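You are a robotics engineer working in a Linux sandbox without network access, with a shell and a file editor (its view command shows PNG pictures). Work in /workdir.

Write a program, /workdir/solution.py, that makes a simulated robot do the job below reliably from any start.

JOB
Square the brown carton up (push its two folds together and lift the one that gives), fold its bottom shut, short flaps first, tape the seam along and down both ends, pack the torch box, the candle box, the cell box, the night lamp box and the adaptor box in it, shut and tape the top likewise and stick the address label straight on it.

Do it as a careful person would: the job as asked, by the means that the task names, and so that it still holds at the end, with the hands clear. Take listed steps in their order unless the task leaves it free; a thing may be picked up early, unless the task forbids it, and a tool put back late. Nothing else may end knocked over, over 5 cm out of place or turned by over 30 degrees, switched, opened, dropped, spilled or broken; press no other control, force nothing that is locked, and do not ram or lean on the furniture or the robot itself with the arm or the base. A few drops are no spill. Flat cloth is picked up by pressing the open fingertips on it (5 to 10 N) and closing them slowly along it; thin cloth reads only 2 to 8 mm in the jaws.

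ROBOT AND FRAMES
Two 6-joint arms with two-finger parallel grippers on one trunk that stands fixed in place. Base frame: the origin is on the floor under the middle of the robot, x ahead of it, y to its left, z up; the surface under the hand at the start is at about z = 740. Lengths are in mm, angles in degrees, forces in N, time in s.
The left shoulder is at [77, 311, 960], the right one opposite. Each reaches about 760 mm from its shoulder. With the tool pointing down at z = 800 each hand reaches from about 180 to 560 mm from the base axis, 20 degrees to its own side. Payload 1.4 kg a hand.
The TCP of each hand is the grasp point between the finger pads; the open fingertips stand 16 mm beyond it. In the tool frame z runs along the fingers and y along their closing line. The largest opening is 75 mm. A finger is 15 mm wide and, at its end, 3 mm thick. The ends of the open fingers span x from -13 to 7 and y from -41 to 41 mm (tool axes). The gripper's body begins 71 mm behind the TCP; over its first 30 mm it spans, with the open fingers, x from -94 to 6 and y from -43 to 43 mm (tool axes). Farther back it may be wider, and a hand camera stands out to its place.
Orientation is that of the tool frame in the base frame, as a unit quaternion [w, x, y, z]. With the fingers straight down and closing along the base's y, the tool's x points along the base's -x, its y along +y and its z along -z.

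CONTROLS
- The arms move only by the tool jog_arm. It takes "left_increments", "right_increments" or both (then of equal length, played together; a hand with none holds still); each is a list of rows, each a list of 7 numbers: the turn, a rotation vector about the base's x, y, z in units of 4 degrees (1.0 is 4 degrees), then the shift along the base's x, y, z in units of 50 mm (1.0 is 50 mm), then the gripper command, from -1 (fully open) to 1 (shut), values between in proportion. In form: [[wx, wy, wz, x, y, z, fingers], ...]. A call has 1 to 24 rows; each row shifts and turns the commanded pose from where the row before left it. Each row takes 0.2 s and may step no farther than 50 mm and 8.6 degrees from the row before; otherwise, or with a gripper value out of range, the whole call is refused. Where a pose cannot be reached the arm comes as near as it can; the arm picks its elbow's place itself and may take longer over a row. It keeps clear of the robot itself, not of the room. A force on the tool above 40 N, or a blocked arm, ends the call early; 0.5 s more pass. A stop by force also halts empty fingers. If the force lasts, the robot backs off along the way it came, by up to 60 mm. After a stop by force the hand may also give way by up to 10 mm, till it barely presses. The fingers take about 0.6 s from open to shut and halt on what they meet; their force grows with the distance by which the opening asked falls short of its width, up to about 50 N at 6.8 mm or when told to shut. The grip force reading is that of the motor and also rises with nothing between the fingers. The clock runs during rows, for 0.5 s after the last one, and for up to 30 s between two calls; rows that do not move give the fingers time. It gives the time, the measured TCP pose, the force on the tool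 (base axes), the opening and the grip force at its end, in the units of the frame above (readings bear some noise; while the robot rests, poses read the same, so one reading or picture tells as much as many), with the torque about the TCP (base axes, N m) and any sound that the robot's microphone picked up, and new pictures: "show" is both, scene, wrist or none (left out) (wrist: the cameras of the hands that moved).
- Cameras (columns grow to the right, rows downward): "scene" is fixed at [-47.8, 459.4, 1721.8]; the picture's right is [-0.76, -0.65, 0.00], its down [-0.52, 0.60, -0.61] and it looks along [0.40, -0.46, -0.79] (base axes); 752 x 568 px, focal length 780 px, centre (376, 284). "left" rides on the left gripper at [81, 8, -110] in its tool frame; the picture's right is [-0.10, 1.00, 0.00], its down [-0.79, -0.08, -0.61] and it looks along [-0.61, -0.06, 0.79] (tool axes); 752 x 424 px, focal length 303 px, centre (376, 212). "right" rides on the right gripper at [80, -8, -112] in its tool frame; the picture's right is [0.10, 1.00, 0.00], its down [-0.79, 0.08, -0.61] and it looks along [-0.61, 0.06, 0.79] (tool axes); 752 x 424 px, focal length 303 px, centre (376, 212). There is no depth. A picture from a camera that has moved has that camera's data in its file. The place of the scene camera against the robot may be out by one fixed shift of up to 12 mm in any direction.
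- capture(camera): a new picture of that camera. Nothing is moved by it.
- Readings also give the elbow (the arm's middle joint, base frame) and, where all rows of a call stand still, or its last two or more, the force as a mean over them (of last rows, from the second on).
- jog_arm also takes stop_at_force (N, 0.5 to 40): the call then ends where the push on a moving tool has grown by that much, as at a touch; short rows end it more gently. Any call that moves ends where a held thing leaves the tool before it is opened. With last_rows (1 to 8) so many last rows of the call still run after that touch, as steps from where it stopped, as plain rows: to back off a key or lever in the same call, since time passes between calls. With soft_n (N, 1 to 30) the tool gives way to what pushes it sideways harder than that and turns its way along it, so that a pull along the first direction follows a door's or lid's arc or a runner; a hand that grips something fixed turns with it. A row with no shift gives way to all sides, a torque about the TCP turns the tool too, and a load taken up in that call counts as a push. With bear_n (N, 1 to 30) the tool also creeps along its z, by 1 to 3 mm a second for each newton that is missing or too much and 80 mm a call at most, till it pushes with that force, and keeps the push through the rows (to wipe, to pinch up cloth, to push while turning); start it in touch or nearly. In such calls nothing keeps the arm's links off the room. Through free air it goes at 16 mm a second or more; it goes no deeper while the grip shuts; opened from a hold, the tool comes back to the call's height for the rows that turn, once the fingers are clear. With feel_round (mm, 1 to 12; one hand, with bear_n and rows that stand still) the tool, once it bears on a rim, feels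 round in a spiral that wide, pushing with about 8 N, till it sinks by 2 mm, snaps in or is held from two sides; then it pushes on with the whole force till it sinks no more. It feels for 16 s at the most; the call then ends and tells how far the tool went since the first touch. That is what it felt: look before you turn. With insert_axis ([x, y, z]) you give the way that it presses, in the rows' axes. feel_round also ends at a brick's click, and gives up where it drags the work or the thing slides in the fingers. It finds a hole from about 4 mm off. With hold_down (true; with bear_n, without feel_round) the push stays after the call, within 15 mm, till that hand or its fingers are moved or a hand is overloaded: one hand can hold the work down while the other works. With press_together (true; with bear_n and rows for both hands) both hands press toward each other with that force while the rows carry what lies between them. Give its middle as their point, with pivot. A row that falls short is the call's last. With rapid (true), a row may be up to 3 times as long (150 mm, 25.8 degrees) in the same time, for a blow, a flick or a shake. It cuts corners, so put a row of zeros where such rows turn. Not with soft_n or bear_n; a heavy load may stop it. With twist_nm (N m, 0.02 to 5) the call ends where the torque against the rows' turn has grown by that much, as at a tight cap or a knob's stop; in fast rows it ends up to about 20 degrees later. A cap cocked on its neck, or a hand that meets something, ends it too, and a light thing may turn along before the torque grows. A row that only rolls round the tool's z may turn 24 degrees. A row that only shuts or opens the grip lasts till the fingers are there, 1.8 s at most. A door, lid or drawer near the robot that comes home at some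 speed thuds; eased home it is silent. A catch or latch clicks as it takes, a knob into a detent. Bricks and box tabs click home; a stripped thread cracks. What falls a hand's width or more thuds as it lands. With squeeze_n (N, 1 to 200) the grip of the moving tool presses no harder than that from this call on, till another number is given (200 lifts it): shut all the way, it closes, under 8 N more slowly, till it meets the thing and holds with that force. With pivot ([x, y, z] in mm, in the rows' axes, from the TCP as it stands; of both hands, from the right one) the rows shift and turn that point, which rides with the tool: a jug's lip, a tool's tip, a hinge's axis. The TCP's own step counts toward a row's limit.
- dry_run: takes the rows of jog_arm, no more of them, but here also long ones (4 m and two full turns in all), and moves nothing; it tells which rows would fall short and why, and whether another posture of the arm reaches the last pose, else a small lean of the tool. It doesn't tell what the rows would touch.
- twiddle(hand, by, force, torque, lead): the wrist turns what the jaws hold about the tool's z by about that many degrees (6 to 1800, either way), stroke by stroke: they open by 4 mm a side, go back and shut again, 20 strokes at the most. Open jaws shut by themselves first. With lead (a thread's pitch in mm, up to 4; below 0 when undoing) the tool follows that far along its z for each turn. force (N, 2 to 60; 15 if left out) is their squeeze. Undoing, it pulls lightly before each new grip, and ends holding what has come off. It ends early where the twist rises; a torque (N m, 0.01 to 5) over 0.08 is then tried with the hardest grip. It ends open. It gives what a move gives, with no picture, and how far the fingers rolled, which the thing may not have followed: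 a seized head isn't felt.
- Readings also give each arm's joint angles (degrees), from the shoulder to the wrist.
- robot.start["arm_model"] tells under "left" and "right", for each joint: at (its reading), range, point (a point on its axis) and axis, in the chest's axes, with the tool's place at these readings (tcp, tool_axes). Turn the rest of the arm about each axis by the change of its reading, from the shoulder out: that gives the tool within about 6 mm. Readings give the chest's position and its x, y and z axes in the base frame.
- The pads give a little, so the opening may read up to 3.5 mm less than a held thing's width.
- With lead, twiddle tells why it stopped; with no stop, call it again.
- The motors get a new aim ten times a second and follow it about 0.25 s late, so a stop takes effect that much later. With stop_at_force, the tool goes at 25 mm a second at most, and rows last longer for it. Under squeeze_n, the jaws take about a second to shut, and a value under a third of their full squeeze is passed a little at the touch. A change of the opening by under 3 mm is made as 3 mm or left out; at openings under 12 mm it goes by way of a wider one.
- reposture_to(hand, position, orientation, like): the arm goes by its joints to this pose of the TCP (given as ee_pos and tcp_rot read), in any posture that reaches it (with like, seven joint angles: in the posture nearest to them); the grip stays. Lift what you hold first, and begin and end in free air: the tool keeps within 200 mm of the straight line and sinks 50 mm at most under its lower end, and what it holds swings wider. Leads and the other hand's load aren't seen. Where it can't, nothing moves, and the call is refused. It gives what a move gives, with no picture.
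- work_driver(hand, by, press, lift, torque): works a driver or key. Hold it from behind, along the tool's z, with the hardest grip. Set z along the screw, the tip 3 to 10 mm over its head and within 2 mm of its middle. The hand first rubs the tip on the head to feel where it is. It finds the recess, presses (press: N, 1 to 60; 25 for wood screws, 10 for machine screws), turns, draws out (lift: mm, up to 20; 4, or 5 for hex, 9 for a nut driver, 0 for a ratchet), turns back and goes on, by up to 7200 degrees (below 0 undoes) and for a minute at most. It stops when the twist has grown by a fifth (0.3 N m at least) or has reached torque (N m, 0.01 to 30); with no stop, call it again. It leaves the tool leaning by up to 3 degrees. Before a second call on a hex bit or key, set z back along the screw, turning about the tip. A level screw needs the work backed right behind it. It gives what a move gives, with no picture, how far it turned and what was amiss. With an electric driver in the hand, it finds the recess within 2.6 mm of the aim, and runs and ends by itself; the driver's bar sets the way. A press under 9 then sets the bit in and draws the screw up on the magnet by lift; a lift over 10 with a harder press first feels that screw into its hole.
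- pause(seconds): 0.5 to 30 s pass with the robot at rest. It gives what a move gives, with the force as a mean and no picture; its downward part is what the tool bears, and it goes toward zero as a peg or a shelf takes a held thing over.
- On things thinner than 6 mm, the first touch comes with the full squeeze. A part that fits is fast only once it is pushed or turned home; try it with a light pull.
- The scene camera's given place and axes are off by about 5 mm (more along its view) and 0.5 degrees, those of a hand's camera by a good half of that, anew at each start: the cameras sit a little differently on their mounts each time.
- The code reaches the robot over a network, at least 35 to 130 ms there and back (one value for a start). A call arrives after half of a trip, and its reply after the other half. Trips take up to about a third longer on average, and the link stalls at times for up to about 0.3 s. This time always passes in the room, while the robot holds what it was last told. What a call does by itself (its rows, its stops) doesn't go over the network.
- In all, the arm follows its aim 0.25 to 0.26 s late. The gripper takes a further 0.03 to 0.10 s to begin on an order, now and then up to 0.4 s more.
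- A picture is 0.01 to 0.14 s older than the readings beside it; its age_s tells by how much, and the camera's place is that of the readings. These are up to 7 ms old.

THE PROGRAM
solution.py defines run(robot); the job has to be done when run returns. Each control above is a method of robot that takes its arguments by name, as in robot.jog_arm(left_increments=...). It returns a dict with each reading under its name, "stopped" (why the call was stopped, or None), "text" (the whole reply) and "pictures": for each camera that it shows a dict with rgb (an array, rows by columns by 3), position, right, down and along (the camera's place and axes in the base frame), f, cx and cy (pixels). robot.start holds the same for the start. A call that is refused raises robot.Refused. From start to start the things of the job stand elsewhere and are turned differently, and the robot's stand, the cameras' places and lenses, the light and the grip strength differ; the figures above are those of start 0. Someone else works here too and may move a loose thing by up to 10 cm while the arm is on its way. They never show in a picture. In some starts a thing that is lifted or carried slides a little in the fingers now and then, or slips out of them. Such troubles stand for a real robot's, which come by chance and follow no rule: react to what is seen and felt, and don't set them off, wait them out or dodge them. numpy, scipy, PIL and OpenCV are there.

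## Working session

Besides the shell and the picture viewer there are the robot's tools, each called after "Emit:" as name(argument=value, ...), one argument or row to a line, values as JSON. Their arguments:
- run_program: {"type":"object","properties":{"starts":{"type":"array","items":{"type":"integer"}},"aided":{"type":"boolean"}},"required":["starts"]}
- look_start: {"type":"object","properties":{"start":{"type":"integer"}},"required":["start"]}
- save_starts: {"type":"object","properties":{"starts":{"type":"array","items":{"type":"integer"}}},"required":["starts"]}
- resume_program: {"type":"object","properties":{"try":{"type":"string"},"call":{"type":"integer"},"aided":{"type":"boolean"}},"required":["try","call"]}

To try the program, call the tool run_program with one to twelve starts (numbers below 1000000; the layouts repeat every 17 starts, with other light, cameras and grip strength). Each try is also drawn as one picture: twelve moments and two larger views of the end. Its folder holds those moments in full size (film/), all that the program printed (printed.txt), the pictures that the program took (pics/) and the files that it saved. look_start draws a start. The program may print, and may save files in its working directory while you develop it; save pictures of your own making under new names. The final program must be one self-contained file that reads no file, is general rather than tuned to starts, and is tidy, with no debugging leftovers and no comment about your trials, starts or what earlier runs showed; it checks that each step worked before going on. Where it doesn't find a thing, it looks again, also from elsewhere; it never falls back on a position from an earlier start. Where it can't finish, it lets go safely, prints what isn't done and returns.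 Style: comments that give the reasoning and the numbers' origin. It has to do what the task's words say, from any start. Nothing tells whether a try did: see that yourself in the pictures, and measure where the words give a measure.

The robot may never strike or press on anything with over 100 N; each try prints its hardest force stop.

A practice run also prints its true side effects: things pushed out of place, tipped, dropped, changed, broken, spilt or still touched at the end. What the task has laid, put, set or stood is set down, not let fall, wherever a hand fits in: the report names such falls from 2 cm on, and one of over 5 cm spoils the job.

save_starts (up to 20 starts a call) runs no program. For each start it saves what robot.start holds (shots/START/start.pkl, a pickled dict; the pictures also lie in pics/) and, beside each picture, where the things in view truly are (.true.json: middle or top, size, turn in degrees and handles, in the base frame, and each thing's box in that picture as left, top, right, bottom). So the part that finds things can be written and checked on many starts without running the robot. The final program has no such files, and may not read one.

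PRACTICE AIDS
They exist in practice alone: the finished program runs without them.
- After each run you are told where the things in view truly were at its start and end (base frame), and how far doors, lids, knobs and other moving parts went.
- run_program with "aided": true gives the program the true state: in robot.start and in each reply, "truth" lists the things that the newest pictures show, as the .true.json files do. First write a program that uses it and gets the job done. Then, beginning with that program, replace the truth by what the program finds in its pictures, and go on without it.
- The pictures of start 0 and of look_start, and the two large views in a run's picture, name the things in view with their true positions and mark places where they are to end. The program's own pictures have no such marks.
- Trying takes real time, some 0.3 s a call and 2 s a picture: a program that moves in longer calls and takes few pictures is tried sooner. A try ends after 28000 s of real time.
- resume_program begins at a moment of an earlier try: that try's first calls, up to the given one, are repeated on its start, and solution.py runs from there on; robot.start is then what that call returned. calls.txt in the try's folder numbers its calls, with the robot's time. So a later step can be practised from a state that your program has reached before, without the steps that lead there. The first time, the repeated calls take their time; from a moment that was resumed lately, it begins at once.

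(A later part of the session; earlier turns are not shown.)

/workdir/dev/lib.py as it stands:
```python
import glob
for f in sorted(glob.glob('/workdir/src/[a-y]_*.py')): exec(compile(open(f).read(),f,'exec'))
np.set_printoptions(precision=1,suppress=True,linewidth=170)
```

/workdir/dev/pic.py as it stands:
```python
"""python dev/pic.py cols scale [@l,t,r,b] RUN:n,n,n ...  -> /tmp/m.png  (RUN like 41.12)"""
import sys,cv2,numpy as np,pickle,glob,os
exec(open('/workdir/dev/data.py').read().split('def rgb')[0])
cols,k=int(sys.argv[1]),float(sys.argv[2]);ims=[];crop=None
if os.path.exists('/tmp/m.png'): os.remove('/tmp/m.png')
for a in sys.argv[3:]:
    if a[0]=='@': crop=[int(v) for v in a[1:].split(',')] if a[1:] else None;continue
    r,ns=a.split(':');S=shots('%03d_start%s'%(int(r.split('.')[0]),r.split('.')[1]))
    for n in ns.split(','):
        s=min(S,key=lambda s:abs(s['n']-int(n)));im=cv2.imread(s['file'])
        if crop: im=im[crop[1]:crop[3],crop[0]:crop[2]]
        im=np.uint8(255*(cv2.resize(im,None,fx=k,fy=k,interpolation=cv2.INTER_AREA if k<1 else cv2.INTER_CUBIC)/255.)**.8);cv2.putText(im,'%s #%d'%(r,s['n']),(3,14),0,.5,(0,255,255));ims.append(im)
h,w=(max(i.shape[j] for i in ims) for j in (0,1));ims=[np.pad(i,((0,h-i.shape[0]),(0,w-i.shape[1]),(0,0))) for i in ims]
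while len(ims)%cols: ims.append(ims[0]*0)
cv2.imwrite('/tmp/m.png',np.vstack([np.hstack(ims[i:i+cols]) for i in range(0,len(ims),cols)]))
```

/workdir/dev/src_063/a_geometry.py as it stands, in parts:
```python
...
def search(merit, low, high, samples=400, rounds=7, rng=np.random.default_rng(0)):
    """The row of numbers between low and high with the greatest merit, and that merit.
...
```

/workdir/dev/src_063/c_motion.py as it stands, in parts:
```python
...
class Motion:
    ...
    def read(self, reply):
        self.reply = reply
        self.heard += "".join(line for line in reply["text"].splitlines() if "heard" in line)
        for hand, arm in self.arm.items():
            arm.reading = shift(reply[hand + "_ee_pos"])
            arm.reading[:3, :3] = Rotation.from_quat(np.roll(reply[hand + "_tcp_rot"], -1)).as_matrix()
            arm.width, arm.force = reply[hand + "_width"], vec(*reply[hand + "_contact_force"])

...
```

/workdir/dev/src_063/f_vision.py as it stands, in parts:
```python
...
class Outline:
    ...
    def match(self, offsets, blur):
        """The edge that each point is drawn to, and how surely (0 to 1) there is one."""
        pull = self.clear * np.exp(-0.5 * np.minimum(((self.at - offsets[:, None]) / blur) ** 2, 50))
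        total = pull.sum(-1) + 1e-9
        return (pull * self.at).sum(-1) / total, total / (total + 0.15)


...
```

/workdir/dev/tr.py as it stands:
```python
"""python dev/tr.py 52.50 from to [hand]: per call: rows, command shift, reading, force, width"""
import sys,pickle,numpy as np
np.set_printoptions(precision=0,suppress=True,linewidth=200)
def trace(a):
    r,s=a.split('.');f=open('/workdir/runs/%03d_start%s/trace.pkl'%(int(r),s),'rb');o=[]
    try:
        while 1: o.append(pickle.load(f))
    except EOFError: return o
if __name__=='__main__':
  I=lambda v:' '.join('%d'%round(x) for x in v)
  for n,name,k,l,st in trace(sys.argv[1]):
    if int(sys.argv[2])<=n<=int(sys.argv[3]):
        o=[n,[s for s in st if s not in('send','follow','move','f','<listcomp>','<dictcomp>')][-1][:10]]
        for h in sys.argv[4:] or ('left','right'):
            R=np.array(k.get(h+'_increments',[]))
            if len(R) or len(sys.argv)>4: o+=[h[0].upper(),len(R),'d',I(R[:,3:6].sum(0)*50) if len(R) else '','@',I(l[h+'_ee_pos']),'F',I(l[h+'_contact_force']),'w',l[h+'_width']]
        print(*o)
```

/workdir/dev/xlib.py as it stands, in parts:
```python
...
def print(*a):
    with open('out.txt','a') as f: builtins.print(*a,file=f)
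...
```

```bash
cd /workdir; W=170 dev/t.sh 64.101 1,100 | cut -c1-170; python dev/pic.py 2 0.9 64.101:287,338 2>&1 | tail -3; sed -n 1,75p src/i_tape.py
```

```text
gauge [-6.9 1.3 0 ] -0.2 [-1.5 0.4 -0.2 -5.3 -3.8 -1.2] [ 0.2 0.9 -0.7 -0.4 0.3 -0.8]
 see #43 carton 0.98 [ 517 -190 746.] -89.8 c 2.0 [0 0 0 0.] err [ 0 0 -0.] | [510, -115, 742] yaw -90.0 tilt 0 lw=2
 see #43 board 0.94 [886 -33 873.] 0.0
 see #43 table 0.74 [ 691 -197 740.] -0.1
 see #43 gun 0.96 [ 455 -524 769.] 2.7 err [ 0 -1 -0.] 0.5 tilt 0
 see #43 feeder 0.91 [ 737 -359 815.] 0.9 err [-1 0 0.] 0.7 tilt 0
 see #43 torch box 0.94 [403 261 759.] 34.6 err [-1 2 0.] 0.4 tilt 0
 see #43 candle box 0.98 [592 137 755.] -74.2 err [-0 1 0.] -0.4 tilt 0
 see #43 cell box 0.92 [717 150 752.] -31.5 err [0 1 0.] -0.7 tilt 0
 see #43 night lamp box 0.95 [562 261 760.] 3.4 err [-0 2 0.] 0.2 tilt 0
 see #43 adaptor box 0.94 [698 -36 760.] 78.8 err [0 1 0.] -0.4 tilt 0
== 0 squaring the carton call 43 t=64 cpu=12
 see #48 carton 0.98 [ 516 -190 746.] -89.7 c 1.8 [0 0 0 0.] err [-2 -0 -0.] | [510, -115, 742] yaw -90.0 tilt 0 lw=2
 plan stand the carton [452.7 -34.7 -39.9] risk 0.45
 why | |
 plan square up [ 17 -3.3 20.5 20.3 -39.9] risk 0.03
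 see #53 carton 0.96 [ 515 -190 747.] -89.6 c 2.4 [0 1 0 1.] err [-3 -0 0.] | [510, -115, 742] yaw -90.0 tilt 0 lw=2
 slid [-122.9 19.9 13.1]
 pin 2.4 7.0 2.2 8.4
 #63 [511, -115, 742] yaw -90.0 tilt 0 lw=2
 slid [-122.1 18.2 15.2]
 pin 2.4 4.5 3.1 9.2
 #72 [511, -115, 742] yaw -90.0 tilt 0 lw=2
 slid [-125.7 19.5 3.9]
 pin 2.4 2.0 -0.4 -0.5
 #81 [514, -116, 742] yaw -91.0 tilt 0 lw=2
!! TROUBLE the lower layer could not be pinned
 #83 [514, -116, 742] yaw -91.0 tilt 0 lw=2
 see #93 carton 0.98 [ 518 -191 746.] -90.9 c 1.6 [0 0 0 0.] err [-1 0 -0.] | [514, -116, 742] yaw -91.0 tilt 0 lw=2
 plan stand the carton [452.3 -31.5 -39.4] risk 0.45
 why risk10:15 | |
 plan reach the candle box [ 6.6 30.4 3.4 2.6 553.3 165.9 -8.5] risk 0.21
 by left 0
 see #97 candle box 0.59 [577 162 755.] -73.7 err [-16 27 0.] 0.1 tilt 0
 see #100 candle box 0.93 [592 136 755.] -74.2 err [-1 1 0.] -0.4 tilt 0
!! TROUBLE the candle box has been moved
 #101 [514, -116, 742] yaw -91.0 tilt 0 lw=2
 see #108 carton 0.96 [ 518 -191 746.] -90.9 c 1.9 [0 0 0 0.] err [-2 0 -0.] | [514, -116, 742] yaw -91.0 tilt 0 lw=2
 plan stand the carton [452.9 -32.1 -39.6] risk 0.45
 why risk10:15 | |
 plan reach the candle box [ 1.8 30.1 2.8 2.7 569.9 170.2 -0.7] risk 0.20
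 by left 0
 see #112 candle box 0.55 [581 155 755.] -73.9 err [-11 20 0.] -0.1 tilt 0
 see #115 candle box 0.90 [593 137 755.] -74.3 err [1 1 0.] -0.4 tilt 0
!! TROUBLE the candle box has been moved
 #116 [514, -116, 742] yaw -91.0 tilt 0 lw=2
 see #123 carton 0.97 [ 519 -192 745.] -91.1 c 1.5 [0 0 0 0.] err [-1 -2 -0.] | [514, -116, 742] yaw -91.0 tilt 0 lw=2
 plan stand the carton [453.2 -30.3 -39.8] risk 0.45
 why risk10:15 | |
 plan reach the candle box [ 3.2 27.9 4.6 0.2 568.7 170.5 -1.3] risk 0.20
 by left 0
 see #127 candle box 0.83 [594 138 755.] -74.0 err [1 2 0.] -0.1 tilt 0
 width 48.7
 plan square up [ 17 -2.9 20.8 20.2 -40.7] risk 0.03
 see #146 carton 0.97 [ 522 -190 746.] -91.0 c 1.6 [0 1 0 2.] err [3 0 1.] | [514, -116, 742] yaw -91.0 tilt 0 lw=2
 slid [-124.5 19.6 9.4]
 pin 2.2 7.0 0.4 3.1
 #156 [516, -115, 742] yaw -92.0 tilt 0 lw=2
 table 2.2 [ 0.7 -1.5 5.8]
 meet [ 0.8 -3.3 1.2] [ 4.1 -2.6 -1.6]
 meet [ 0.1 -4.2 0.8] [-2 -2.7 3.3]
 13 [ 5 -10 -1.] 41.9 [ 1 -5 -1.] 2.5
 25 [ 8 -11 -6.] 41.9 [ 3 -8 -3.] 2.6
 36 [ 4 1 -1.] 41.5 [ 4 -6 -1.] 3.2
 #171 [520, -109, 742] yaw -91.0 tilt 0 lw=34
 see #180 carton 0.98 [ 525 -184 756.] -90.2 c 9.4 [0 0 0 0.] err [-1 -1 -0.] | [519, -109, 742] yaw -90.0 tilt 0 lw=9
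 plan stand the carton [453.3 -34.4 -39.8] risk 0.45
 why risk10:15 | |
 plan reach the adaptor box [-10 49 8.9 3.2 434 174.9 -34.8] risk 1.34
 why risk150:175 risk4:1 | |
 by right 90
 see #184 adaptor box 0.91 [698 -35 760.] -11.4 err [-0 1 0.] -0.5 tilt 0
 width 69.4
 plan square up [ 18 13.9 0 13.4 -21.2] risk 0.04
 see #200 carton 0.94 [ 526 -182 757.] -90.1 c 9.9 [-1 2 -0 2.] err [0 1 0.] | [519, -109, 742] yaw -90.0 tilt 0 lw=9
 22 [-3 6 6.] 43.1 [ 4 -12 1.] 2.5
 35 [-2 3 4.] 43.7 [ 2 -10 2.] 2.0
 48 [-1 1 6.] 44.0 [ 1 -8 3.] 2.0
 61 [-0 -5 -7.] 45.0 [ 2 -10 6.] 2.0
 74 [ 0 -6 -17.] 54.9 [ -3 -13 7.] 2.7
 87 [ 4 -8 -24.] 67.3 [ -2 -16 12.] 4.4
 100 [ 8 -10 -36.] 75.0 [ -2 -21 21.] 6.0
 #215 [524, -100, 763] yaw -88.0 tilt 11 lw=61
 >> 217 heard: thud
 >> 217 stopped in row 8 (right hand): the held thing left the tool; the commanded pose is now the measured one
!! TROUBLE stopped in row 8 (right hand): the held thing left the tool; the commanded pose is now the measured one
 #220 [534, 41, 772] yaw -102.0 tilt 13 lw=20
# ---------------------------------------------------------------------------------------------
# Taping. The gun is drawn toward the robot: up the far wall, along the seam, down the near wall.
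# A stage of that stroke is the roller's middle (along the seam, above the top) and the gun's pitch.
# ---------------------------------------------------------------------------------------------

TOP = DEPTH / 2 + 2                             # the shut flaps' outer face, from the middle
END = LENGTH / 2 + CARD + ROLLER_RADIUS         # the roller's middle when it touches an end wall
TIP_BACK = 140.0                                # the carton is drawn back by this as it tips over
HOLD = 22.0                                     # newtons; their friction on the table outdoes the gun's push
# The handle is held next to the roll, near the gun's balance point. The arm can make the stroke
# only with its camera over the roll, but can't turn that far to a gun that points away from it.
WORK_GRIP = shift(45, 0, -2) @ DOWN @ rz(180)
PLAIN_GRIP = shift(42, 0, -2) @ ry(-17) @ DOWN      # leaning, it reaches further
PARKING = (240, -640, -140), (520, -150, 120)       # bounds on the gun's place and heading
APPROACH = [(END + 25, 70, 85), (END + 25, 0, 85), (END + 12, -47, 85)]
ROUND_FAR_EDGE = [(END + 2, -12, 85), (END + 2, 12, 80), (104, 18, 75)]
SEAM = [(104, 72), (80, 72), (60, 72), (20, 62), (-25, 55), (-60, 55), (-85, 50), (-103, 45)]
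CHANGE_OVER = (60, 12, 72)      # here the left hand makes way for the gun
ROUND_NEAR_EDGE = [(-103, 16, 45), (-END - 10, 16, 45), (-END - 12, -22, 45)]
TEAR_OFF = [(-END - 25, -45, 56), (-END - 35, 20, 75), (-END - 35, 60, 75), (-END - 35, 100, 75)]


def gun_pose(top, along, height, pitch, skew=0, tilt=0):
    return top @ shift(along, 0, height) @ rz(skew) @ rx(tilt) @ ry(pitch) @ rx(90) @ shift(-ROLLER)


def past_shoulder(pose):
    """How far to the right of the left shoulder the seam of a carton at this pose points. The gun
    is drawn along that line, and from -45 on its handle would meet the left arm."""
    return place(inverse(pose), ARM_BASE["left"])[..., 1]


def work_place(bot, shape):
    """Where to stand a carton of this shape, so that it can be folded and taped; and balls that
    fill the room which it needs there."""
    level, shut = origin(grounded(shape, np.eye(4)))[2], shape.folded(range(4), 90)
    fixed, gun = bot.blocks("carton", *BOXES), fill(Gun(inverse(WORK_GRIP)).blocks(), 45)
    on_flaps = level > TABLE + DEPTH
    room = [block((0, 0, 0), (LENGTH + 20, WIDTH + 20, 40)),
            block((115, 0, 0), (80, WIDTH + 10, 40)) if on_flaps else block((0, 0, 20), (LENGTH + 90, 70, 40))]
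    room = np.vstack([move_balls(raised(TABLE + 20 - level), fill(room, 40)), fill(shape.blocks()[1::3], 80)])

    def poses(rows):
        return shift(rows[..., 0], rows[..., 1], level) @ rz(rows[..., 2])

    def risk(rows):
        at = poses(rows)
        # Both arms reach all four flaps best in the middle, with the seam running ahead and right.
        total = 0.1 * (((rows - (425, 15, -32)) / (60, 60, 12)) ** 2).sum(-1) + crowding(bot, move_balls(at, room))
        total = total + nearness(past_shoulder(at) + 45, 15)
        total = total + nearness(bot.table_margin(place_all(at, 0.7 * corners(shape.blocks()))), 6)
        # The longest reach is to the far flap, or down into the carton when it stands upright.
        hand, tool = ("right", shift(105, 0, 135) @ rx(25)) if on_flaps else ("left", shift(10, 0, 40))
        total = total + nearness(bot.arm[hand].joints(at @ tool @ DOWN)[1], 10)
        for stage in APPROACH + [CHANGE_OVER, (-60, 12, 55), (-END - 12, -50, 45)] + TEAR_OFF[::3]:
            tool = gun_pose(at @ raised(TOP), *stage) @ WORK_GRIP
            total = total + bot.risk({"right": tool}, HANDLE[1], fixed, shut.but(pose=at).blocks(),
                                     {"right": gun}, alone=True, margin=4)
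        return total

    goal = poses(choose(risk, (300, -150, -60), (520, 150, -10), "stand the carton"))
    return goal, move_balls(goal, room)


def cleared_place(bot, shape):
    goal, room = work_place(bot, shape)
    make_room(bot, room)
    return goal


def pick_gun(bot, grip):
    """Take the gun by its handle and lift it. It must have been looked at."""
    right = bot.arm["right"]
    bot.hover("right", "gun", lambda gun: gun.pose @ grip @ raised(-55))
    tool = bot.things["gun"].pose @ grip
```

View /tmp/m.png

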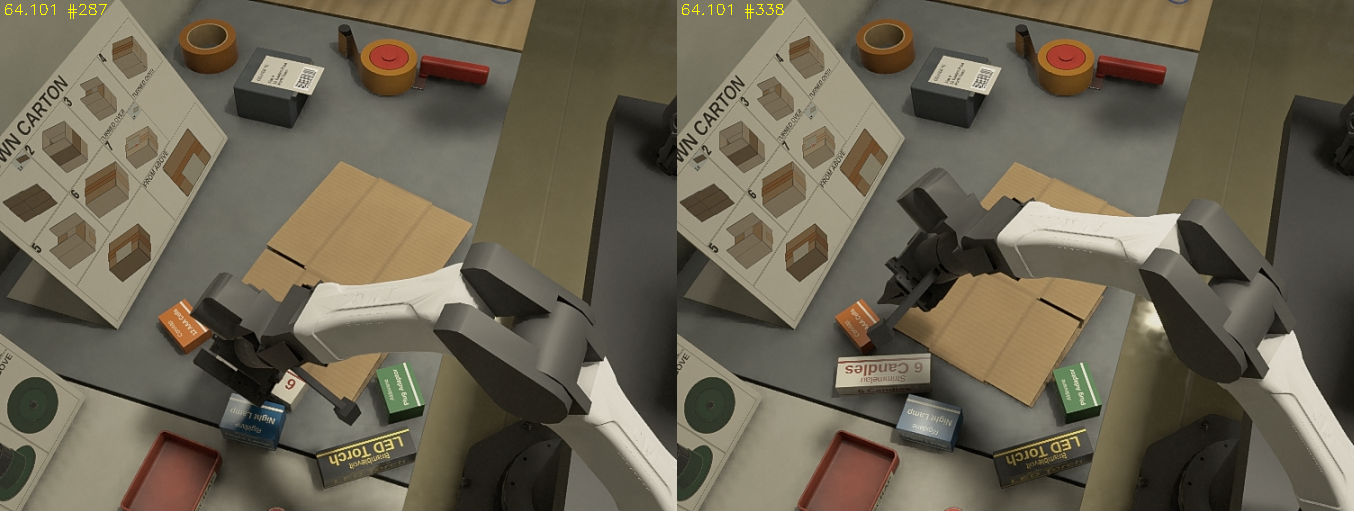

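```bash
cd /workdir; cat > dev/po.py <<'EOF'
import re,sys,glob
for d in sorted(glob.glob('runs/06*')+glob.glob('runs/07*')):
    if sys.argv[1:] and not any(a in d for a in sys.argv[1:]): continue
    try: L=open(d+'/out.txt').read().split('\n')
    except: continue
    plan=None; rows=[]; c=None
    for l in L+['== 1 ']:
        m=re.search(r'see #\d+ carton [\d.]+ \[(.*?)\] (\S+) c (\S+)',l)
        if m and not rows: c=(m.group(1).split()[:2],m.group(2),m.group(3))
        if 'plan square up' in l and len(l.split('[')[1].split(']')[0].split())==5: plan=l.split('[')[1].split(']')[0].split()
        m=re.match(r'\s+(\d+) \[\s*(\S+)\s+(\S+)\s+(\S+)\s*\] ([\d.]+) \[(.*?)\] ([\d.]+)',l)
        if m: rows.append('%s:%d,%d w%d'%(m.group(1),float(m.group(3)),float(m.group(4)),float(m.group(5))))
        elif rows and ('see #' in l or l.startswith('==') or 'TROUBLE' in l):
            if int(rows[-1].split(':')[0])>40: print(d[5:].replace('_start','.'),c,plan,'\n     ',' | '.join(r for r in rows if int(r.split(':')[0])>55), '=>', l[:60].strip() if 'TROUB' in l else re.findall(r' c (\S+)',l))
            rows=[]
        if l.startswith('== 1 '): break
EOF
python dev/po.py | sed "s/'//g"
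```

```text
060.68 ([419., -142.], -105.6, 10.9) [3., -2.7, 0., 16.2, -15.2] 
      62:-1,-3 w44 | 75:-3,-5 w57 | 87:7,-9 w67 | 100:4,1 w63 | 112:3,5 w66 | 124:1,5 w71 | 135:-1,5 w73 => [90.6]
060.69 ([406., 79.], -84.4, 9.4) [1.9, -1.1, 0., 32.8, -30.3] 
      61:-4,-2 w45 | 74:-7,-9 w55 | 87:-1,0 w60 | 100:0,-3 w72 | 112:-1,7 w67 | 124:-2,4 w71 | 135:-2,-2 w74 => [91.8]
060.72 ([450., 48.], -89.0, 11.0) [5., -3.1, 0., 26.8, -29.5] 
      62:2,-6 w44 | 75:4,-9 w53 | 87:6,-9 w67 | 100:4,-2 w72 | 112:2,8 w67 | 124:-1,6 w71 | 135:-2,6 w74 => [92.1]
060.73 ([423., -29.], -88.1, 10.4) [3.5, 5.1, 0., 9.5, -20.5] 
      62:0,-5 w44 | 74:0,-5 w53 | 87:3,-7 w67 | 100:2,-4 w71 | 112:1,7 w66 | 124:0,7 w70 | 135:-3,3 w73 => [92.0]
060.76 ([409., -16.], -102.7, 11.4) [3.4, 5.1, 0., 4.5, -16.] 
      62:-2,-5 w44 | 75:-1,-8 w53 | 87:6,-10 w69 | 100:2,4 w65 | 112:2,7 w66 | 124:0,6 w70 | 135:-2,4 w73 => [92.3]
060.77 ([408., -165.], -107.1, 10.2) [4., 4.9, 0., 1.9, -17.4] 
      62:-6,-4 w45 | 75:-10,-13 w55 | 87:-9,-21 w68 | 100:-13,-34 w75 => !! TROUBLE stopped in row 5 (right hand): the held thing lef
060.77 ([440., -50.], -105.8, 15.2) [14.4, 10.7, 0., 1.2, -19.7] 
      64:0,-5 w52 | 76:-7,-12 w56 | 88:3,-4 w62 | 100:3,4 w61 | 112:3,8 w65 | 124:2,5 w70 | 135:-1,2 w73 => [91.9]
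060.78 ([432., -184.], -102.0, 10.6) [6.1, 6.5, 0., 0.6, -15.9] 
      62:-2,-6 w44 | 75:0,-5 w54 | 87:4,-4 w68 | 100:2,6 w64 | 112:2,7 w65 | 124:1,5 w70 | 135:0,2 w73 => [92.2]
060.79 ([470., -84.], -89.3, 10.4) [3., 5.3, 0., 9.9, -22.3] 
      62:-1,-4 w44 | 75:-2,-7 w53 | 87:4,-8 w68 | 100:1,9 w62 | 112:2,7 w66 | 124:1,7 w70 | 135:-1,4 w73 => [92.1]
062.68 ([416., -134.], -109.2, 8.2) [6.8, -6.1, 0., 16., 0.8] 
      66:-6,11 w49 | 77:-4,4 w59 | 89:-11,-14 w60 | 100:-7,-30 w75 | 112:19,-4 w66 => [3.9]
062.68 ([428., -157.], -105.7, 11.0) [5.5, 6.6, 0., 19., -27.7] 
      62:2,-5 w43 | 75:0,-7 w52 | 87:6,-7 w63 | 100:4,0 w61 | 112:4,3 w65 | 124:2,3 w69 | 135:0,3 w73 => [90.7]
062.69 ([434., 104.], -100.8, 8.7) [12.9, -3.3, 0., 33.6, -24.6] 
      61:-4,-1 w45 | 74:-5,-9 w58 | 87:1,-1 w64 | 100:1,3 w63 | 112:1,6 w66 | 124:-1,4 w70 | 135:1,-7 w73 => [91.8]
062.76 ([410., -18.], -106.4, 11.8) [3.7, 5.2, 0., 0.8, -16.9] 
      62:-3,-4 w44 | 75:-4,-6 w56 | 87:2,0 w59 | 100:3,2 w69 | 112:3,7 w66 | 124:2,7 w70 | 135:0,1 w73 => [92.7]
062.77 ([411., -163.], -106.3, 10.6) [4., 5.4, 0., 4.4, -18.3] 
      62:-3,-5 w44 | 75:-4,-6 w54 | 87:6,-7 w71 | 100:3,2 w69 | 112:3,5 w66 | 124:2,4 w70 | 135:1,3 w73 => [91.9]
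062.78 ([436., -183.], -103.0, 10.4) [7.2, 7., 0., -0., -17.2] 
      62:-1,-5 w44 | 75:-1,-6 w54 | 87:4,-4 w69 | 100:2,6 w65 | 112:1,6 w67 | 124:0,4 w70 | 135:-1,4 w74 => [92.1]
062.80 ([414., -23.], -87.2, 10.7) [2.9, 4.7, 0., 10.7, -20.6] 
      62:-1,-5 w44 | 74:-2,-8 w53 | 87:3,-7 w67 | 100:1,-2 w72 | 112:1,7 w72 | 124:-1,8 w69 | 135:2,-5 w72 => [91.9]
062.81 ([445., -168.], -104.1, 10.1) [6.2, 6.3, 0., 4.6, -18.5] 
      62:-6,-6 w40 | 74:-4,-8 w53 | 87:0,-6 w70 | 100:3,-2 w74 | 112:1,9 w67 | 124:0,8 w71 | 135:-2,6 w74 => [92.3]
062.82 ([454., -227.], -94.5, 11.1) [9.5, -0.4, 0., 9., -17.3] 
      62:2,-7 w44 | 75:2,-7 w53 | 87:5,-3 w67 | 100:3,-1 w72 | 112:1,8 w66 | 124:0,7 w70 | 135:-2,6 w73 => [91.4]
062.83 ([429., -262.], -95.7, 11.2) [11.8, 9.2, 0., 5.4, -17.8] 
      62:1,-7 w44 | 75:2,-6 w54 | 87:4,-5 w68 | 100:2,-1 w73 | 112:-1,3 w67 | 124:0,8 w70 | 135:-2,6 w73 => [92.2]
062.84 ([528., -184.], -88.2, 9.2) [15.9, 12.6, 0., 14.1, -22.2] 
      61:-3,-7 w43 | 74:-2,-10 w53 | 87:2,-6 w69 | 100:1,13 w61 | 112:3,7 w66 | 124:4,8 w70 | 135:2,-3 w73 => [92.2]
064.101 ([526., -182.], -90.1, 9.9) [18., 13.9, 0., 13.4, -21.2] 
      61:-5,-7 w45 | 74:-6,-17 w54 | 87:-8,-24 w67 | 100:-10,-36 w75 => !! TROUBLE stopped in row 8 (right hand): the held thing lef
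064.86 ([436., 92.], -89.0, 9.6) [3.9, -7.8, 0., 43.8, -12.5] 
      62:-2,-2 w45 | 75:-1,-11 w56 | 87:2,-6 w64 | 100:4,7 w62 | 112:68,-18 w65 => [59.8]
064.86 ([443., 201.], -80.6, 35.9) [36.9, -24.2, 0., 45., -42.] 
      57:-1,-1 w43 | 67:1,-3 w49 | 78:4,1 w62 | 89:1,1 w57 | 100:4,0 w62 | 112:32,4 w66 => [76.4]
064.86 ([442., 230.], -78.0, 77.1) [31.8, -18.2, 0., 45., -42.] 
      88:2,6 w56 | 100:5,6 w61 => !! TROUBLE stopped in row 4 (right hand): the force on the t
064.87 ([431., -34.], -107.0, 10.3) [3.4, 4.8, 0., 7.5, -19.9] 
      62:-1,-3 w45 | 74:-1,-5 w56 | 87:1,-3 w62 | 100:0,-1 w65 | 112:0,5 w66 | 124:0,6 w70 | 135:-1,2 w73 => [92.0]
064.88 ([472., -48.], -78.9, 10.9) [3.6, 5.9, 0., 10.5, -21.9] 
      62:1,-7 w43 | 74:0,-11 w52 | 87:0,-11 w64 | 100:1,10 w62 | 112:2,10 w66 | 124:1,7 w71 | 135:-2,4 w74 => [92.3]
064.89 ([411., 35.], -100.5, 9.7) [3.2, -1., 0., 3.3, -15.8] 
      61:-1,-5 w44 | 74:0,-5 w54 | 87:5,-11 w69 | 100:0,9 w65 | 112:1,8 w66 | 124:-1,7 w70 | 135:3,-7 w73 => [92.3]
064.90 ([421., -22.], -87.9, 10.4) [3.3, 5.1, 0., 10.4, -19.7] 
      62:1,-5 w44 | 74:-1,-8 w52 | 87:3,-8 w64 | 100:1,1 w67 | 112:0,6 w67 | 124:-1,6 w70 | 135:-3,4 w73 => [91.8]
064.91 ([419., -93.], -112.7, 11.4) [8.4, 5.7, 0., 0.1, -17.1] 
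      62:-1,-2 w45 | 75:0,-7 w58 | 87:2,-4 w66 | 100:0,3 w67 | 112:0,8 w68 | 124:0,8 w70 | 135:3,-6 w73 => [92.4]
064.92 ([466., -227.], -89.2, 10.1) [11.4, 10.2, 0., 6.8, -18.6] 
      62:0,-6 w45 | 74:-5,-14 w54 | 87:0,-6 w74 | 100:-6,-25 w75 | 112:27,-3 w65 => [29.8]
064.92 ([444., -105.], -87.8, 27.5) [-0.8, 1.3, 0., 2., -9.] 
      64:1,-2 w46 | 76:1,-6 w54 | 88:5,-7 w68 | 100:3,0 w68 | 112:4,10 w67 | 124:2,6 w70 | 135:1,3 w73 => [92.1]
064.95 ([457., -180.], -99.2, 11.1) [8.3, 7.6, 0., 0.3, -16.4] 
      62:1,-7 w43 | 75:0,-7 w53 | 87:4,-3 w67 | 100:2,-3 w69 | 112:1,8 w68 | 124:0,7 w70 | 135:-2,5 w73 => [92.1]
064.96 ([467., -83.], -87.4, 10.4) [2.8, 4., 0., 10.3, -23.3] 
      62:0,-6 w44 | 74:-1,-9 w53 | 87:3,-6 w67 | 100:1,2 w69 | 112:1,8 w66 | 124:1,8 w71 | 135:-1,2 w74 => [92.3]
```

```bash
cd /workdir; ls runs/064_start101/pics | sed -n 1,400p | awk -F_ '$1>=200 && $1<=220' | grep png | tr '\n' ' '; python dev/pic.py 2 0.9 64.101:199,200,215,220 2>&1 | tail -3;  python dev/tr.py 64.101 201 218
```

```text
204_left.png 205_right.png 206_scene.png 209_right.png 210_scene.png 201 settle L 3 d 2 -8 -40 @ 504 15 757 F -4 4 1 w 0.0
202 settle L 1 d -5 3 -5 @ 502 16 754 F 2 -1 2 w 0.0
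203 press L 5 d -31 20 -44 @ 500 18 752 F -1 0 12 w 0.0
204 fingers R 1 d 0 0 0 @ 501 -371 820 F -2 1 0 w 41.9
205 meet_fold R 3 d -3 5 -40 @ 503 -369 783 F -2 0 2 w 41.9
206 meet_fold R 2 d -1 9 -9 @ 502 -361 774 F -2 1 2 w 41.9
207 meet_fold R 5 d -2 38 11 @ 501 -334 774 F 0 -4 0 w 45.9
208 raise_fold L 6 d 3 -36 5 @ 499 16 753 F -2 6 14 w 0.0 R 6 d -10 33 37 @ 500 -327 808 F 4 -12 1 w 43.1
209 raise_fold L 3 d 4 9 1 @ 500 16 752 F -2 4 12 w 0.0 R 3 d 1 4 20 @ 501 -313 836 F 2 -10 2 w 43.7
210 raise_fold L 3 d -4 11 -4 @ 500 16 752 F -3 5 15 w 0.0 R 3 d 4 12 20 @ 501 -291 862 F 1 -8 3 w 44.0
211 raise_fold L 3 d 1 5 6 @ 500 18 751 F 2 0 12 w 0.0 R 3 d 0 20 13 @ 502 -277 879 F 2 -10 6 w 45.0
212 raise_fold L 4 d -7 14 -9 @ 500 21 746 F 2 1 10 w 0.0 R 4 d -1 26 8 @ 502 -258 890 F -3 -13 7 w 54.9
213 raise_fold L 4 d -3 7 -11 @ 501 22 740 F 1 2 11 w 0.0 R 4 d -6 30 -7 @ 506 -234 901 F -2 -16 12 w 67.3
214 raise_fold L 4 d -3 6 -21 @ 504 23 734 F 0 1 12 w 0.0 R 4 d -9 22 -25 @ 509 -212 910 F -2 -21 21 w 75.0
216 push_open L 9 d 41 -12 114 @ 491 78 741 F 3 4 -7 w 0.0
217 travel L 16 d -193 296 298 @ 539 175 946 F 2 -1 0 w 0.0
218 anchor
```

View /tmp/m.png

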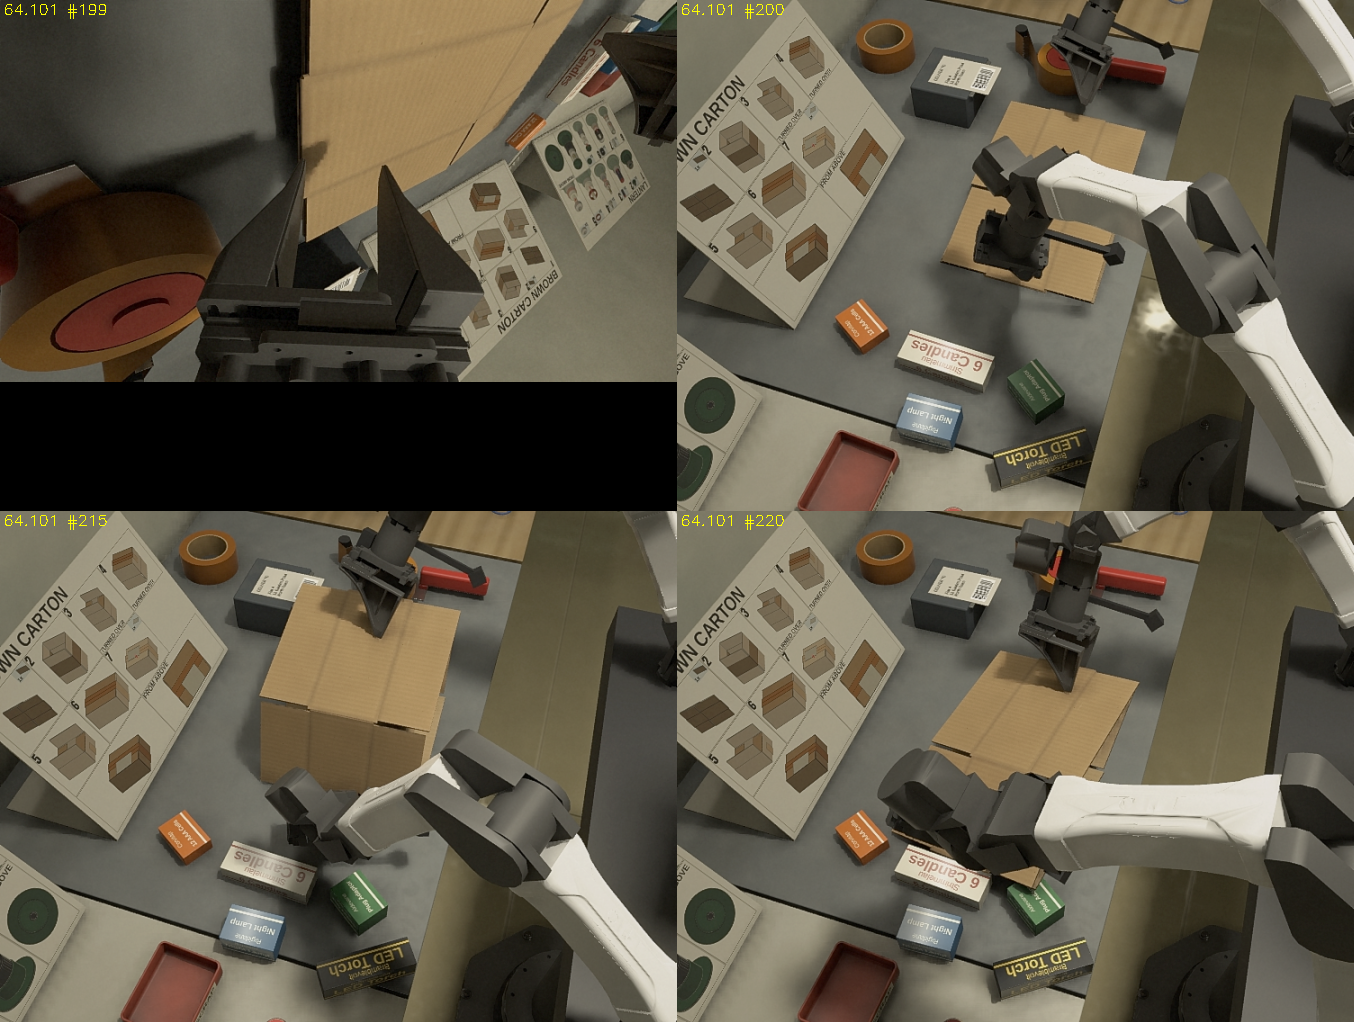

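```bash
cd /workdir; export OMP_NUM_THREADS=1 OPENBLAS_NUM_THREADS=1; cat dev/rp.py; cat dev/gl.py | head -60; grep -n "get_at\|\.drag(" src/*.py; python dev/gl.py 64.101:97 2>&1 | tail
```

```text
"""helpers: bot_at('52.41',step) -> bot with that step's state; goto(bot,run,n) sets readings of call n"""
import sys;_A=sys.argv;sys.argv=['x'];__name__='x';exec(open('/workdir/dev/gl.py').read());exec(open('/workdir/dev/tr.py').read());sys.argv=_A
np.set_printoptions(precision=1,suppress=True,linewidth=200)
def bot_at(run,n):
    """state at the last glance before call n, readings of call n"""
    g=[g for g in glances(runname(run)) if g[0]<=n][-1];l=[t for t in trace(run) if t[0]<=n][-1][3]
    b=Watcher(FR(l));restore(b,g[3]);b.read(dict(l,text=''));return b
"""replay glances: python dev/gl.py 47.5:307,310 ... (draws /tmp/m.png) | 47.5 [name-part] (all, no drawing; prints only bad ones)"""
import sys
exec(open('/workdir/dev/lib.py').read());exec(open('/workdir/dev/dbg.py').read().split('\n#--')[0]);exec(open('/workdir/dev/data.py').read())
LINES=[];log=lambda *a:LINES.append(' '.join(str(round(float(x),1) if isinstance(x,(float,np.floating)) else x) for x in a))
def runname(a): r,s=a.split('.');return '%03d_start%s'%(int(r),s)
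def glances(run):
    f=open(f'/workdir/runs/{run}/glances.pkl','rb');o=[]
    try:
        while 1: o.append(pickle.load(f))
    except EOFError: return o
def replay_bot(run,g,S):
    n,name,cams,st=g[:4];ss=[S[n+1+i] for i in range(len(cams))]
    r=FR(ss[0]['last']);b=Watcher(r);restore(b,st);r.T=truths([s for k,s in S.items() if k<=n+len(cams)]);r.n=n+len(cams);V=[]
    def view(c):
        s=[s for s in ss if s['camera']==c][0];V.append(View(b.cameras[c],dict(s['pic'],rgb=rgb(s)),b.arm));return V[-1]
    b.view=view;return b,V,ss
def unpack(v):
    if isinstance(v,tuple) and v and v[0]=='thing':
        o=object.__new__(globals()[v[1]]);vars(o).update(v[2]);return o
    return [unpack(x) for x in v] if isinstance(v,list) else v
if __name__=='__main__':
  ims=[];parts=[a for a in sys.argv[1:] if not a[0].isdigit()]
  for a in [a for a in sys.argv[1:] if a[0].isdigit()]:
    run=runname(a.split(':')[0]);S={s['n']:s for s in shots(run)};want=[int(k) for k in a.split(':')[1].split(',')] if ':' in a else None;P=[]
    for g in glances(run):
        n,name,cams=g[:3]
        if want and n+len(cams) not in want or parts and not any(p in name for p in parts): continue
        b,V,ss=replay_bot(run,g,S);args=unpack(g[4]) if len(g)>4 else [carton_freedom(6,15)]*(name=='carton')
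        got=[];_j=judge;judge=lambda b,n,t:(got.append(t),_j(b,n,t));ok=b.glance(name,cams,*args);judge=_j;P.append(got[-1].proof)
        if want or not ok or P[-1]<.78: print(a.split(':')[0],ok,' '.join(LINES[-1].split())[:170])
        if want:
            fit([got[-1]],[args[0] if args else SLIDES],V,b.blocks(name,'table'),(4,));k=1 if name in('carton',) else 2 if name=='gun' else 2.2
            draw(V,ss,'/tmp/g.png',len(V),k,(400,330));im=cv2.imread('/tmp/g.png');ims+=[i for i in np.split(im,im.shape[1]//400,1) if i.any()]
    if not want: print(a,len(P),np.round(np.percentile(P,(0,10,50)),2).tolist() if P else '')
  if ims: sheet(ims,4)
src/g_watch.py:274:    def get_at(self, name, plan):
src/g_watch.py:280:                self.drag(name)
src/i_tape.py:149:    grip, goal = bot.get_at("gun", partial(plan_gun_move, bot, goal))
src/j_pack.py:94:    hand, turn, grip, spot = bot.get_at(name, partial(plan_box_move, bot, name, room, lean))
64.101 False see #97 candle box 0.59 [577. 162. 755.] -73.7 err [-16. 27. 0.] 0.1 tilt 0
```

```bash
cd /workdir; sed -n 75,316p src/i_tape.py
```

```text
    tool = bot.things["gun"].pose @ grip
    bot.settle({"right": tool})
    if abs(bot.fingers("right", 0) - np.abs(grip[:3, 1]) @ HANDLE) > 6:
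        raise Trouble("the gun's handle was missed")
    bot.things["gun"].pose = tool @ shift(0, origin(inverse(tool) @ right.pose)[1], 0) @ inverse(grip)
    bot.take("right", "gun", (vec(0, 0, GUN_WEIGHT), place(inverse(grip), GUN_BALANCE)))
    if bot.gun_home is None:
        bot.gun_home = bot.picked_from
    bot.move({"right": raised(45) @ tool}, speed=60, learn=0.7)


def put_gun(bot, pose):
    """Lay the gun down at this pose. The table takes its weight before the fingers open."""
    right = bot.arm["right"]
    tool = pose @ inverse(right.held.pose)
    bot.travel("right", raised(45) @ tool, 150)
    bot.settle({"right": raised(12) @ tool})
    bot.move({"right": tool}, speed=40)
    right.weight = NO_PUSH
    bot.relax("right")
    bot.move({"right": tool}, speed=40)
    bot.release("right")
    bot.move({"right": tool @ raised(-65)}, speed=150)
    bot.things["gun"] = Gun(pose if pose[2, 2] < 0.5 else levelled(pose, GUN_LEVEL))


def lying_at(rows):
    return shift(rows[..., 0], rows[..., 1], GUN_LEVEL) @ rz(rows[..., 2])


def parking_risk(bot, at, grips=(PLAIN_GRIP, WORK_GRIP)):
    """The gun is to lie out of the carton's way, where the hand can take these grips."""
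    blocks, balls = bot.blocks("gun"), move_balls(at, fill(Gun(np.eye(4)).blocks(), 45))
    carton, label = bot.things["carton"], bot.things["feeder"].pose
    needed = [(levelled(carton.pose) @ shift(30, 0, 0), vec(170, 110, 150)), (label @ shift(-80, 0, 0), vec(60, 40, 80))]
    total = nearness(gaps(balls, blocks).min(-1) - 5, 6) + 0.3 * nearness(gaps(balls, needed).min(-1), 30)
    total = total + nearness(bot.table_margin(place_all(at, vec([50, 130, 235], 0, 0))), 10)
    return total + sum(bot.risk({"right": at @ grip}, FULL_OPENING, blocks, alone=True) for grip in grips)


def plan_gun_move(bot, goal):
    """The grip for `move_gun`, and where it puts the gun. A row is the hand's place along the handle,
    its lean and which way round it is; then a parking place.

    A fall can leave the gun on its wrong side, from where it is stood on its nose; or on edge, from
    where it is laid down so far aslant that it sinks onto its right side."""
    gun = bot.things["gun"]
    blocks, lie = bot.blocks("gun"), gun.lie()
    turn = {0: np.eye(4), 90: rx(-40), 180: ON_NOSE, 270: rx(40)}[lie]
    turn = globals().get("TURN", turn)  # DEBUG

    def grips(rows):
        spot = shift(rows[..., 0], 0, 0) @ rx(lie)
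        height = np.maximum(-2, TABLE + TIP + 3 - origin(gun.pose @ spot)[..., 2])
        return spot @ raised(height) @ ry(-rows[..., 1]) @ DOWN @ rz(180 * (rows[..., 2] > 0))

    def goals(rows):
        return grounded(gun, lying_at(rows[..., 3:]) @ turn) if goal is None else goal

    def risk(rows):
        total = 0.05 * (((rows[:, :2] - (42, 17)) / (15, 30)) ** 2).sum(-1)
        for at, obstacles in ((gun.pose, blocks + gun.blocks()[1:]), (goals(rows), blocks)):
            total = total + sum(0.7 * bot.risk({"right": at @ grips(rows) @ raised(out)}, FULL_OPENING, obstacles, alone=True)
                                for out in (0, -55))
        if goal is None:
            total = total + parking_risk(bot, lying_at(rows[:, 3:]), () if lie else (PLAIN_GRIP, WORK_GRIP))
        return total

    row = choose(risk, (0, -20, -1, *PARKING[0]), (25 if lie else 42, 60, 1, *PARKING[1]), "move the gun", 1200, 9)
    return grips(row), goals(row)


def move_gun(bot, goal=None):
    """Carry the gun to the goal, or else to a parking place."""
    grip, goal = bot.get_at("gun", partial(plan_gun_move, bot, goal))
    pick_gun(bot, grip)
    put_gun(bot, goal)


def find_gun(bot, fit_for):
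    """Look at the gun, and move it until it lies on its side at a pose that is `fit_for` use."""
    for _ in range(4):
        gun = bot.look("gun", ["right"])
        if gun.lie() == 0 and fit_for(gun.pose):
            return
        move_gun(bot)
    raise Trouble("the gun can't be laid ready")


def take_gun(bot):
    find_gun(bot, lambda pose: bot.risk({"right": pose @ WORK_GRIP}, FULL_OPENING, bot.blocks("gun")) < 1.5)
    pick_gun(bot, WORK_GRIP)


def park_gun(bot, attempt):
    if bot.arm["right"].held:
        put_gun(bot, lying_at(choose(lambda rows: parking_risk(bot, lying_at(rows)), *PARKING, "lay the gun down", 900)))
    else:
        find_gun(bot, lambda pose: parking_risk(bot, pose, ()) < 0.5)


def return_gun(bot, attempt):
    find_gun(bot, lambda pose: bot.risk({"right": pose @ PLAIN_GRIP}, FULL_OPENING, bot.blocks("gun")) < 1.5)
    move_gun(bot, bot.gun_home)
    bot.glance("gun", ["right", "scene"])
    if norm(place(bot.things["gun"].pose, ROLL) - place(bot.gun_home, ROLL)) > 20:
        raise Trouble("the gun is not back in its place")


class Stroke:
    """One strip of tape over the carton's upper seam. The roller lays tape only while it lies flat
    on the card, and then the tape is heard to rip off the roll. After 8 cm in the air it snaps."""

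    def __init__(self, bot, tilt):
        self.bot, self.arm, carton = bot, bot.arm["right"], bot.things["carton"]
        self.top, self.drag, self.hold, self.torn = levelled(carton.pose) @ raised(TOP), 2.0, None, False
        self.skew, self.tilt = carton.corner - 90, tilt     # to lie flat on the end walls; on the top

    def tool(self, along, height, pitch):
        skew = np.interp(height, (-10, 10), (self.skew + np.sign(along), 0))    # a push twists it by 1 degree
        return gun_pose(self.top, along, height, pitch, skew, self.tilt) @ inverse(self.arm.held.pose)

    def roller(self):
        return place(inverse(self.top) @ self.arm.pose @ self.arm.held.pose, ROLLER)

    def go(self, stages, ahead=0.0, down=0.0, learn=0.0):
        """True if tape has come off the roll."""
        poses, before = {"right": [self.tool(*stage) for stage in stages]}, len(self.bot.heard)
        pushes = {"right": (rotate(self.top, (ahead, 0, -down)), place(self.arm.held.pose, ROLLER))}
        if self.hold:   # the left hand takes half of the level push, or the carton would tip
            pose, spot = self.hold(0)
            poses["left"], pushes["left"] = [pose] * len(stages), (rotate(self.top, (-ahead / 2, 0, -HOLD)), spot)
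        self.bot.move(poses, pushes, 60, learn)
        log("   ", stages[-1], self.roller(), np.degrees(-(inverse(self.top) @ self.arm.pose @ self.arm.held.pose)[2, 2]), self.bot.heard[before:].replace("heard: ", ""))  # DEBUG
        self.torn |= "snap" in self.bot.heard[before:] and stages[-1][1] > -40     # lower down, it is long enough
        return "rip" in self.bot.heard[before:]

    def roll_wall(self, end, heights, pitch):
        """Roll along the far wall (`end` 1) or the near one (-1). False if no tape would stick."""
        square = self.skew
        for force, self.skew in ((5.5, square), (6.5, square + 3.5), (6.5, square - 3.5), (7.5, square)):
            self.go([(end * (END + 12), heights[0], pitch)], learn=1)
            if any([self.go([(end * (END - 2) - 2, height, pitch)], -end * force) for height in heights][end < 0:]):
                return True
            self.go([(end * (END + 12), heights[-1], pitch)])
        return False

    def roll_seam(self, stages):
        """Roll with 8 N, pulling harder where the unwinding tape holds the gun back."""
        for along, pitch in stages:
            self.go([(along, ROLLER_RADIUS, pitch)], -self.drag, 8)
            self.drag = np.clip(self.drag + 0.12 * (self.roller()[0] - along), -2, 6)
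            if self.roller()[2] < -12 and along > SEAM[-1][0]:
                raise Trouble("the roller has come off the top")

    def plan_hold(self, low, high, opening, stages):
        """How the left hand bears on the top, clear of the gun at these stages.
        A row is its place (along, across), its tilt, its turn, its lean and its roll."""
        bot = self.bot
        scene = bot.blocks("carton"), bot.things["carton"].folded(range(4), 90).blocks(), {"right": self.arm.load}

        def touch(row, height=0):
            attitude = self.top @ rx(-row[..., 2]) @ rz(row[..., 3]) @ ry(-row[..., 4]) @ rz(row[..., 5]) @ DOWN
            return touching(attitude, place(self.top, vec(row[..., 0], row[..., 1], height)), DOWNWARD, opening)

        def risk(rows):
            total = 0.02 * ((rows[:, 2:5] / 40) ** 2).sum(-1)
            for stage, height in [(stage, 0) for stage in stages] + [(CHANGE_OVER, 30)]:
                left, tool = touch(rows, height)[0], self.tool(*stage)
                upper_arm = bot.arm["left"].balls(bot.arm["left"].joints(left)[0], opening)[..., UPPER_ARM, :]
                both = bot.risk({"left": left, "right": tool}, {"left": opening, "right": HANDLE[1]}, *scene)
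                total = total + both - bot.risk({"right": tool}, HANDLE[1], *scene, alone=True)
                # The handle's tail sways by 2 cm.
                total = total + 0.5 * nearness(gap_between(upper_arm, move_balls(tool, self.arm.load)) - 5, 12)
            return total

        return partial(touch, choose(risk, low, high, "hold the carton"))

    def hold_flaps(self):
        """The left fingers press one long flap down each, which also keeps the carton from sliding."""
        bot = self.bot
        hold = self.plan_hold((-70, 0, 0, -35, 10, 0), (-40, 0, 0, 35, 50, 0), FULL_OPENING, [APPROACH[2], CHANGE_OVER])
        bot.travel("left", hold(75)[0], opening=FULL_OPENING)
        bot.confirm_carton()
        bot.settle({"left": hold(58)[0]}, 2.5)
        for height, force in ((35, 5), (18, 10), (0, HOLD)):
            bot.press("left", hold(height), force)
        log("  hold", place(inverse(self.top) @ bot.arm["left"].pose, hold(0)[1])); peek(bot)  # DEBUG
        if place(inverse(self.top) @ bot.arm["left"].pose, hold(0)[1])[2] > 12:
            raise Trouble("the flaps won't go down")
        bot.things["carton"].flaps[UPPER], self.hold = 90, hold

    def hold_aside(self):
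        """Once the roller holds the flaps, the left hand moves aside to let it pass."""
        self.bot.move({"left": self.hold(30)[0]}, speed=150)
        self.hold = self.plan_hold((-20, 55, 0, 0, 0, -90), (80, 55, 55, 0, 45, 90), 0,
                                   [CHANGE_OVER, (-40, 12, 55), ROUND_NEAR_EDGE[1], (-END - 12, -45, 45), TEAR_OFF[-1]])
        self.bot.travel("left", self.hold(25)[0], opening=0)
        for force in (0, HOLD):
            self.bot.press("left", self.hold(0), force)

    def run(self):
        """True if the strip went on in one piece."""
        bot = self.bot
        bot.travel("right", self.tool(*APPROACH[0]), 150)
        bot.check_hold("right", CAMERA_ERRORS, 15)
        self.go(APPROACH[1:2], learn=0.9)
        self.hold_flaps()
        if not self.roll_wall(1, (-47, -26, -5), 85):
            raise Trouble("the tape does not stick")
        self.torn = False
        self.go(ROUND_FAR_EDGE)     # under load the soft wrist would shoot over the edge
        for pull in (1, 2, 3):      # held back by the tape, the roller would slip down the wall again
            if self.roller()[0] > LENGTH / 2 - 1:
                self.go(ROUND_FAR_EDGE[-1:], -pull)
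        self.roll_seam(SEAM[:3])
        peek(bot); log("  truth tilt", bot.robot.T.get("red tape gun", {}).get("tilt"))  # DEBUG
        self.hold_aside()
        self.roll_seam(SEAM[3:])
        peek(bot); log("  truth tilt", bot.robot.T.get("red tape gun", {}).get("tilt"))  # DEBUG
        self.go(ROUND_NEAR_EDGE, learn=1)
        whole = self.roll_wall(-1, (-20, -35, -50), 45) and not self.torn
        peek(bot)  # DEBUG
        try:
            for stage in TEAR_OFF:
                self.go([stage])
            bot.move({"left": self.hold(40)[0]}, speed=150)
            bot.rest("left")
        except Trouble:     # the strip is on all the same
            let_go(bot)
        return whole


def tape_seam(bot, attempt):
    back_to_work(bot, attempt)
    take_gun(bot)
    carton = bot.things["carton"]
    bot.look("carton", ["left"], carton_freedom(3, 10), [carton.folded((LEFT, RIGHT), angle) for angle in (52, 90)])
    if not Stroke(bot, (0, 0, 2.5, -2.5)[attempt % 4]).run():
        raise Trouble("the tape has a gap")
```

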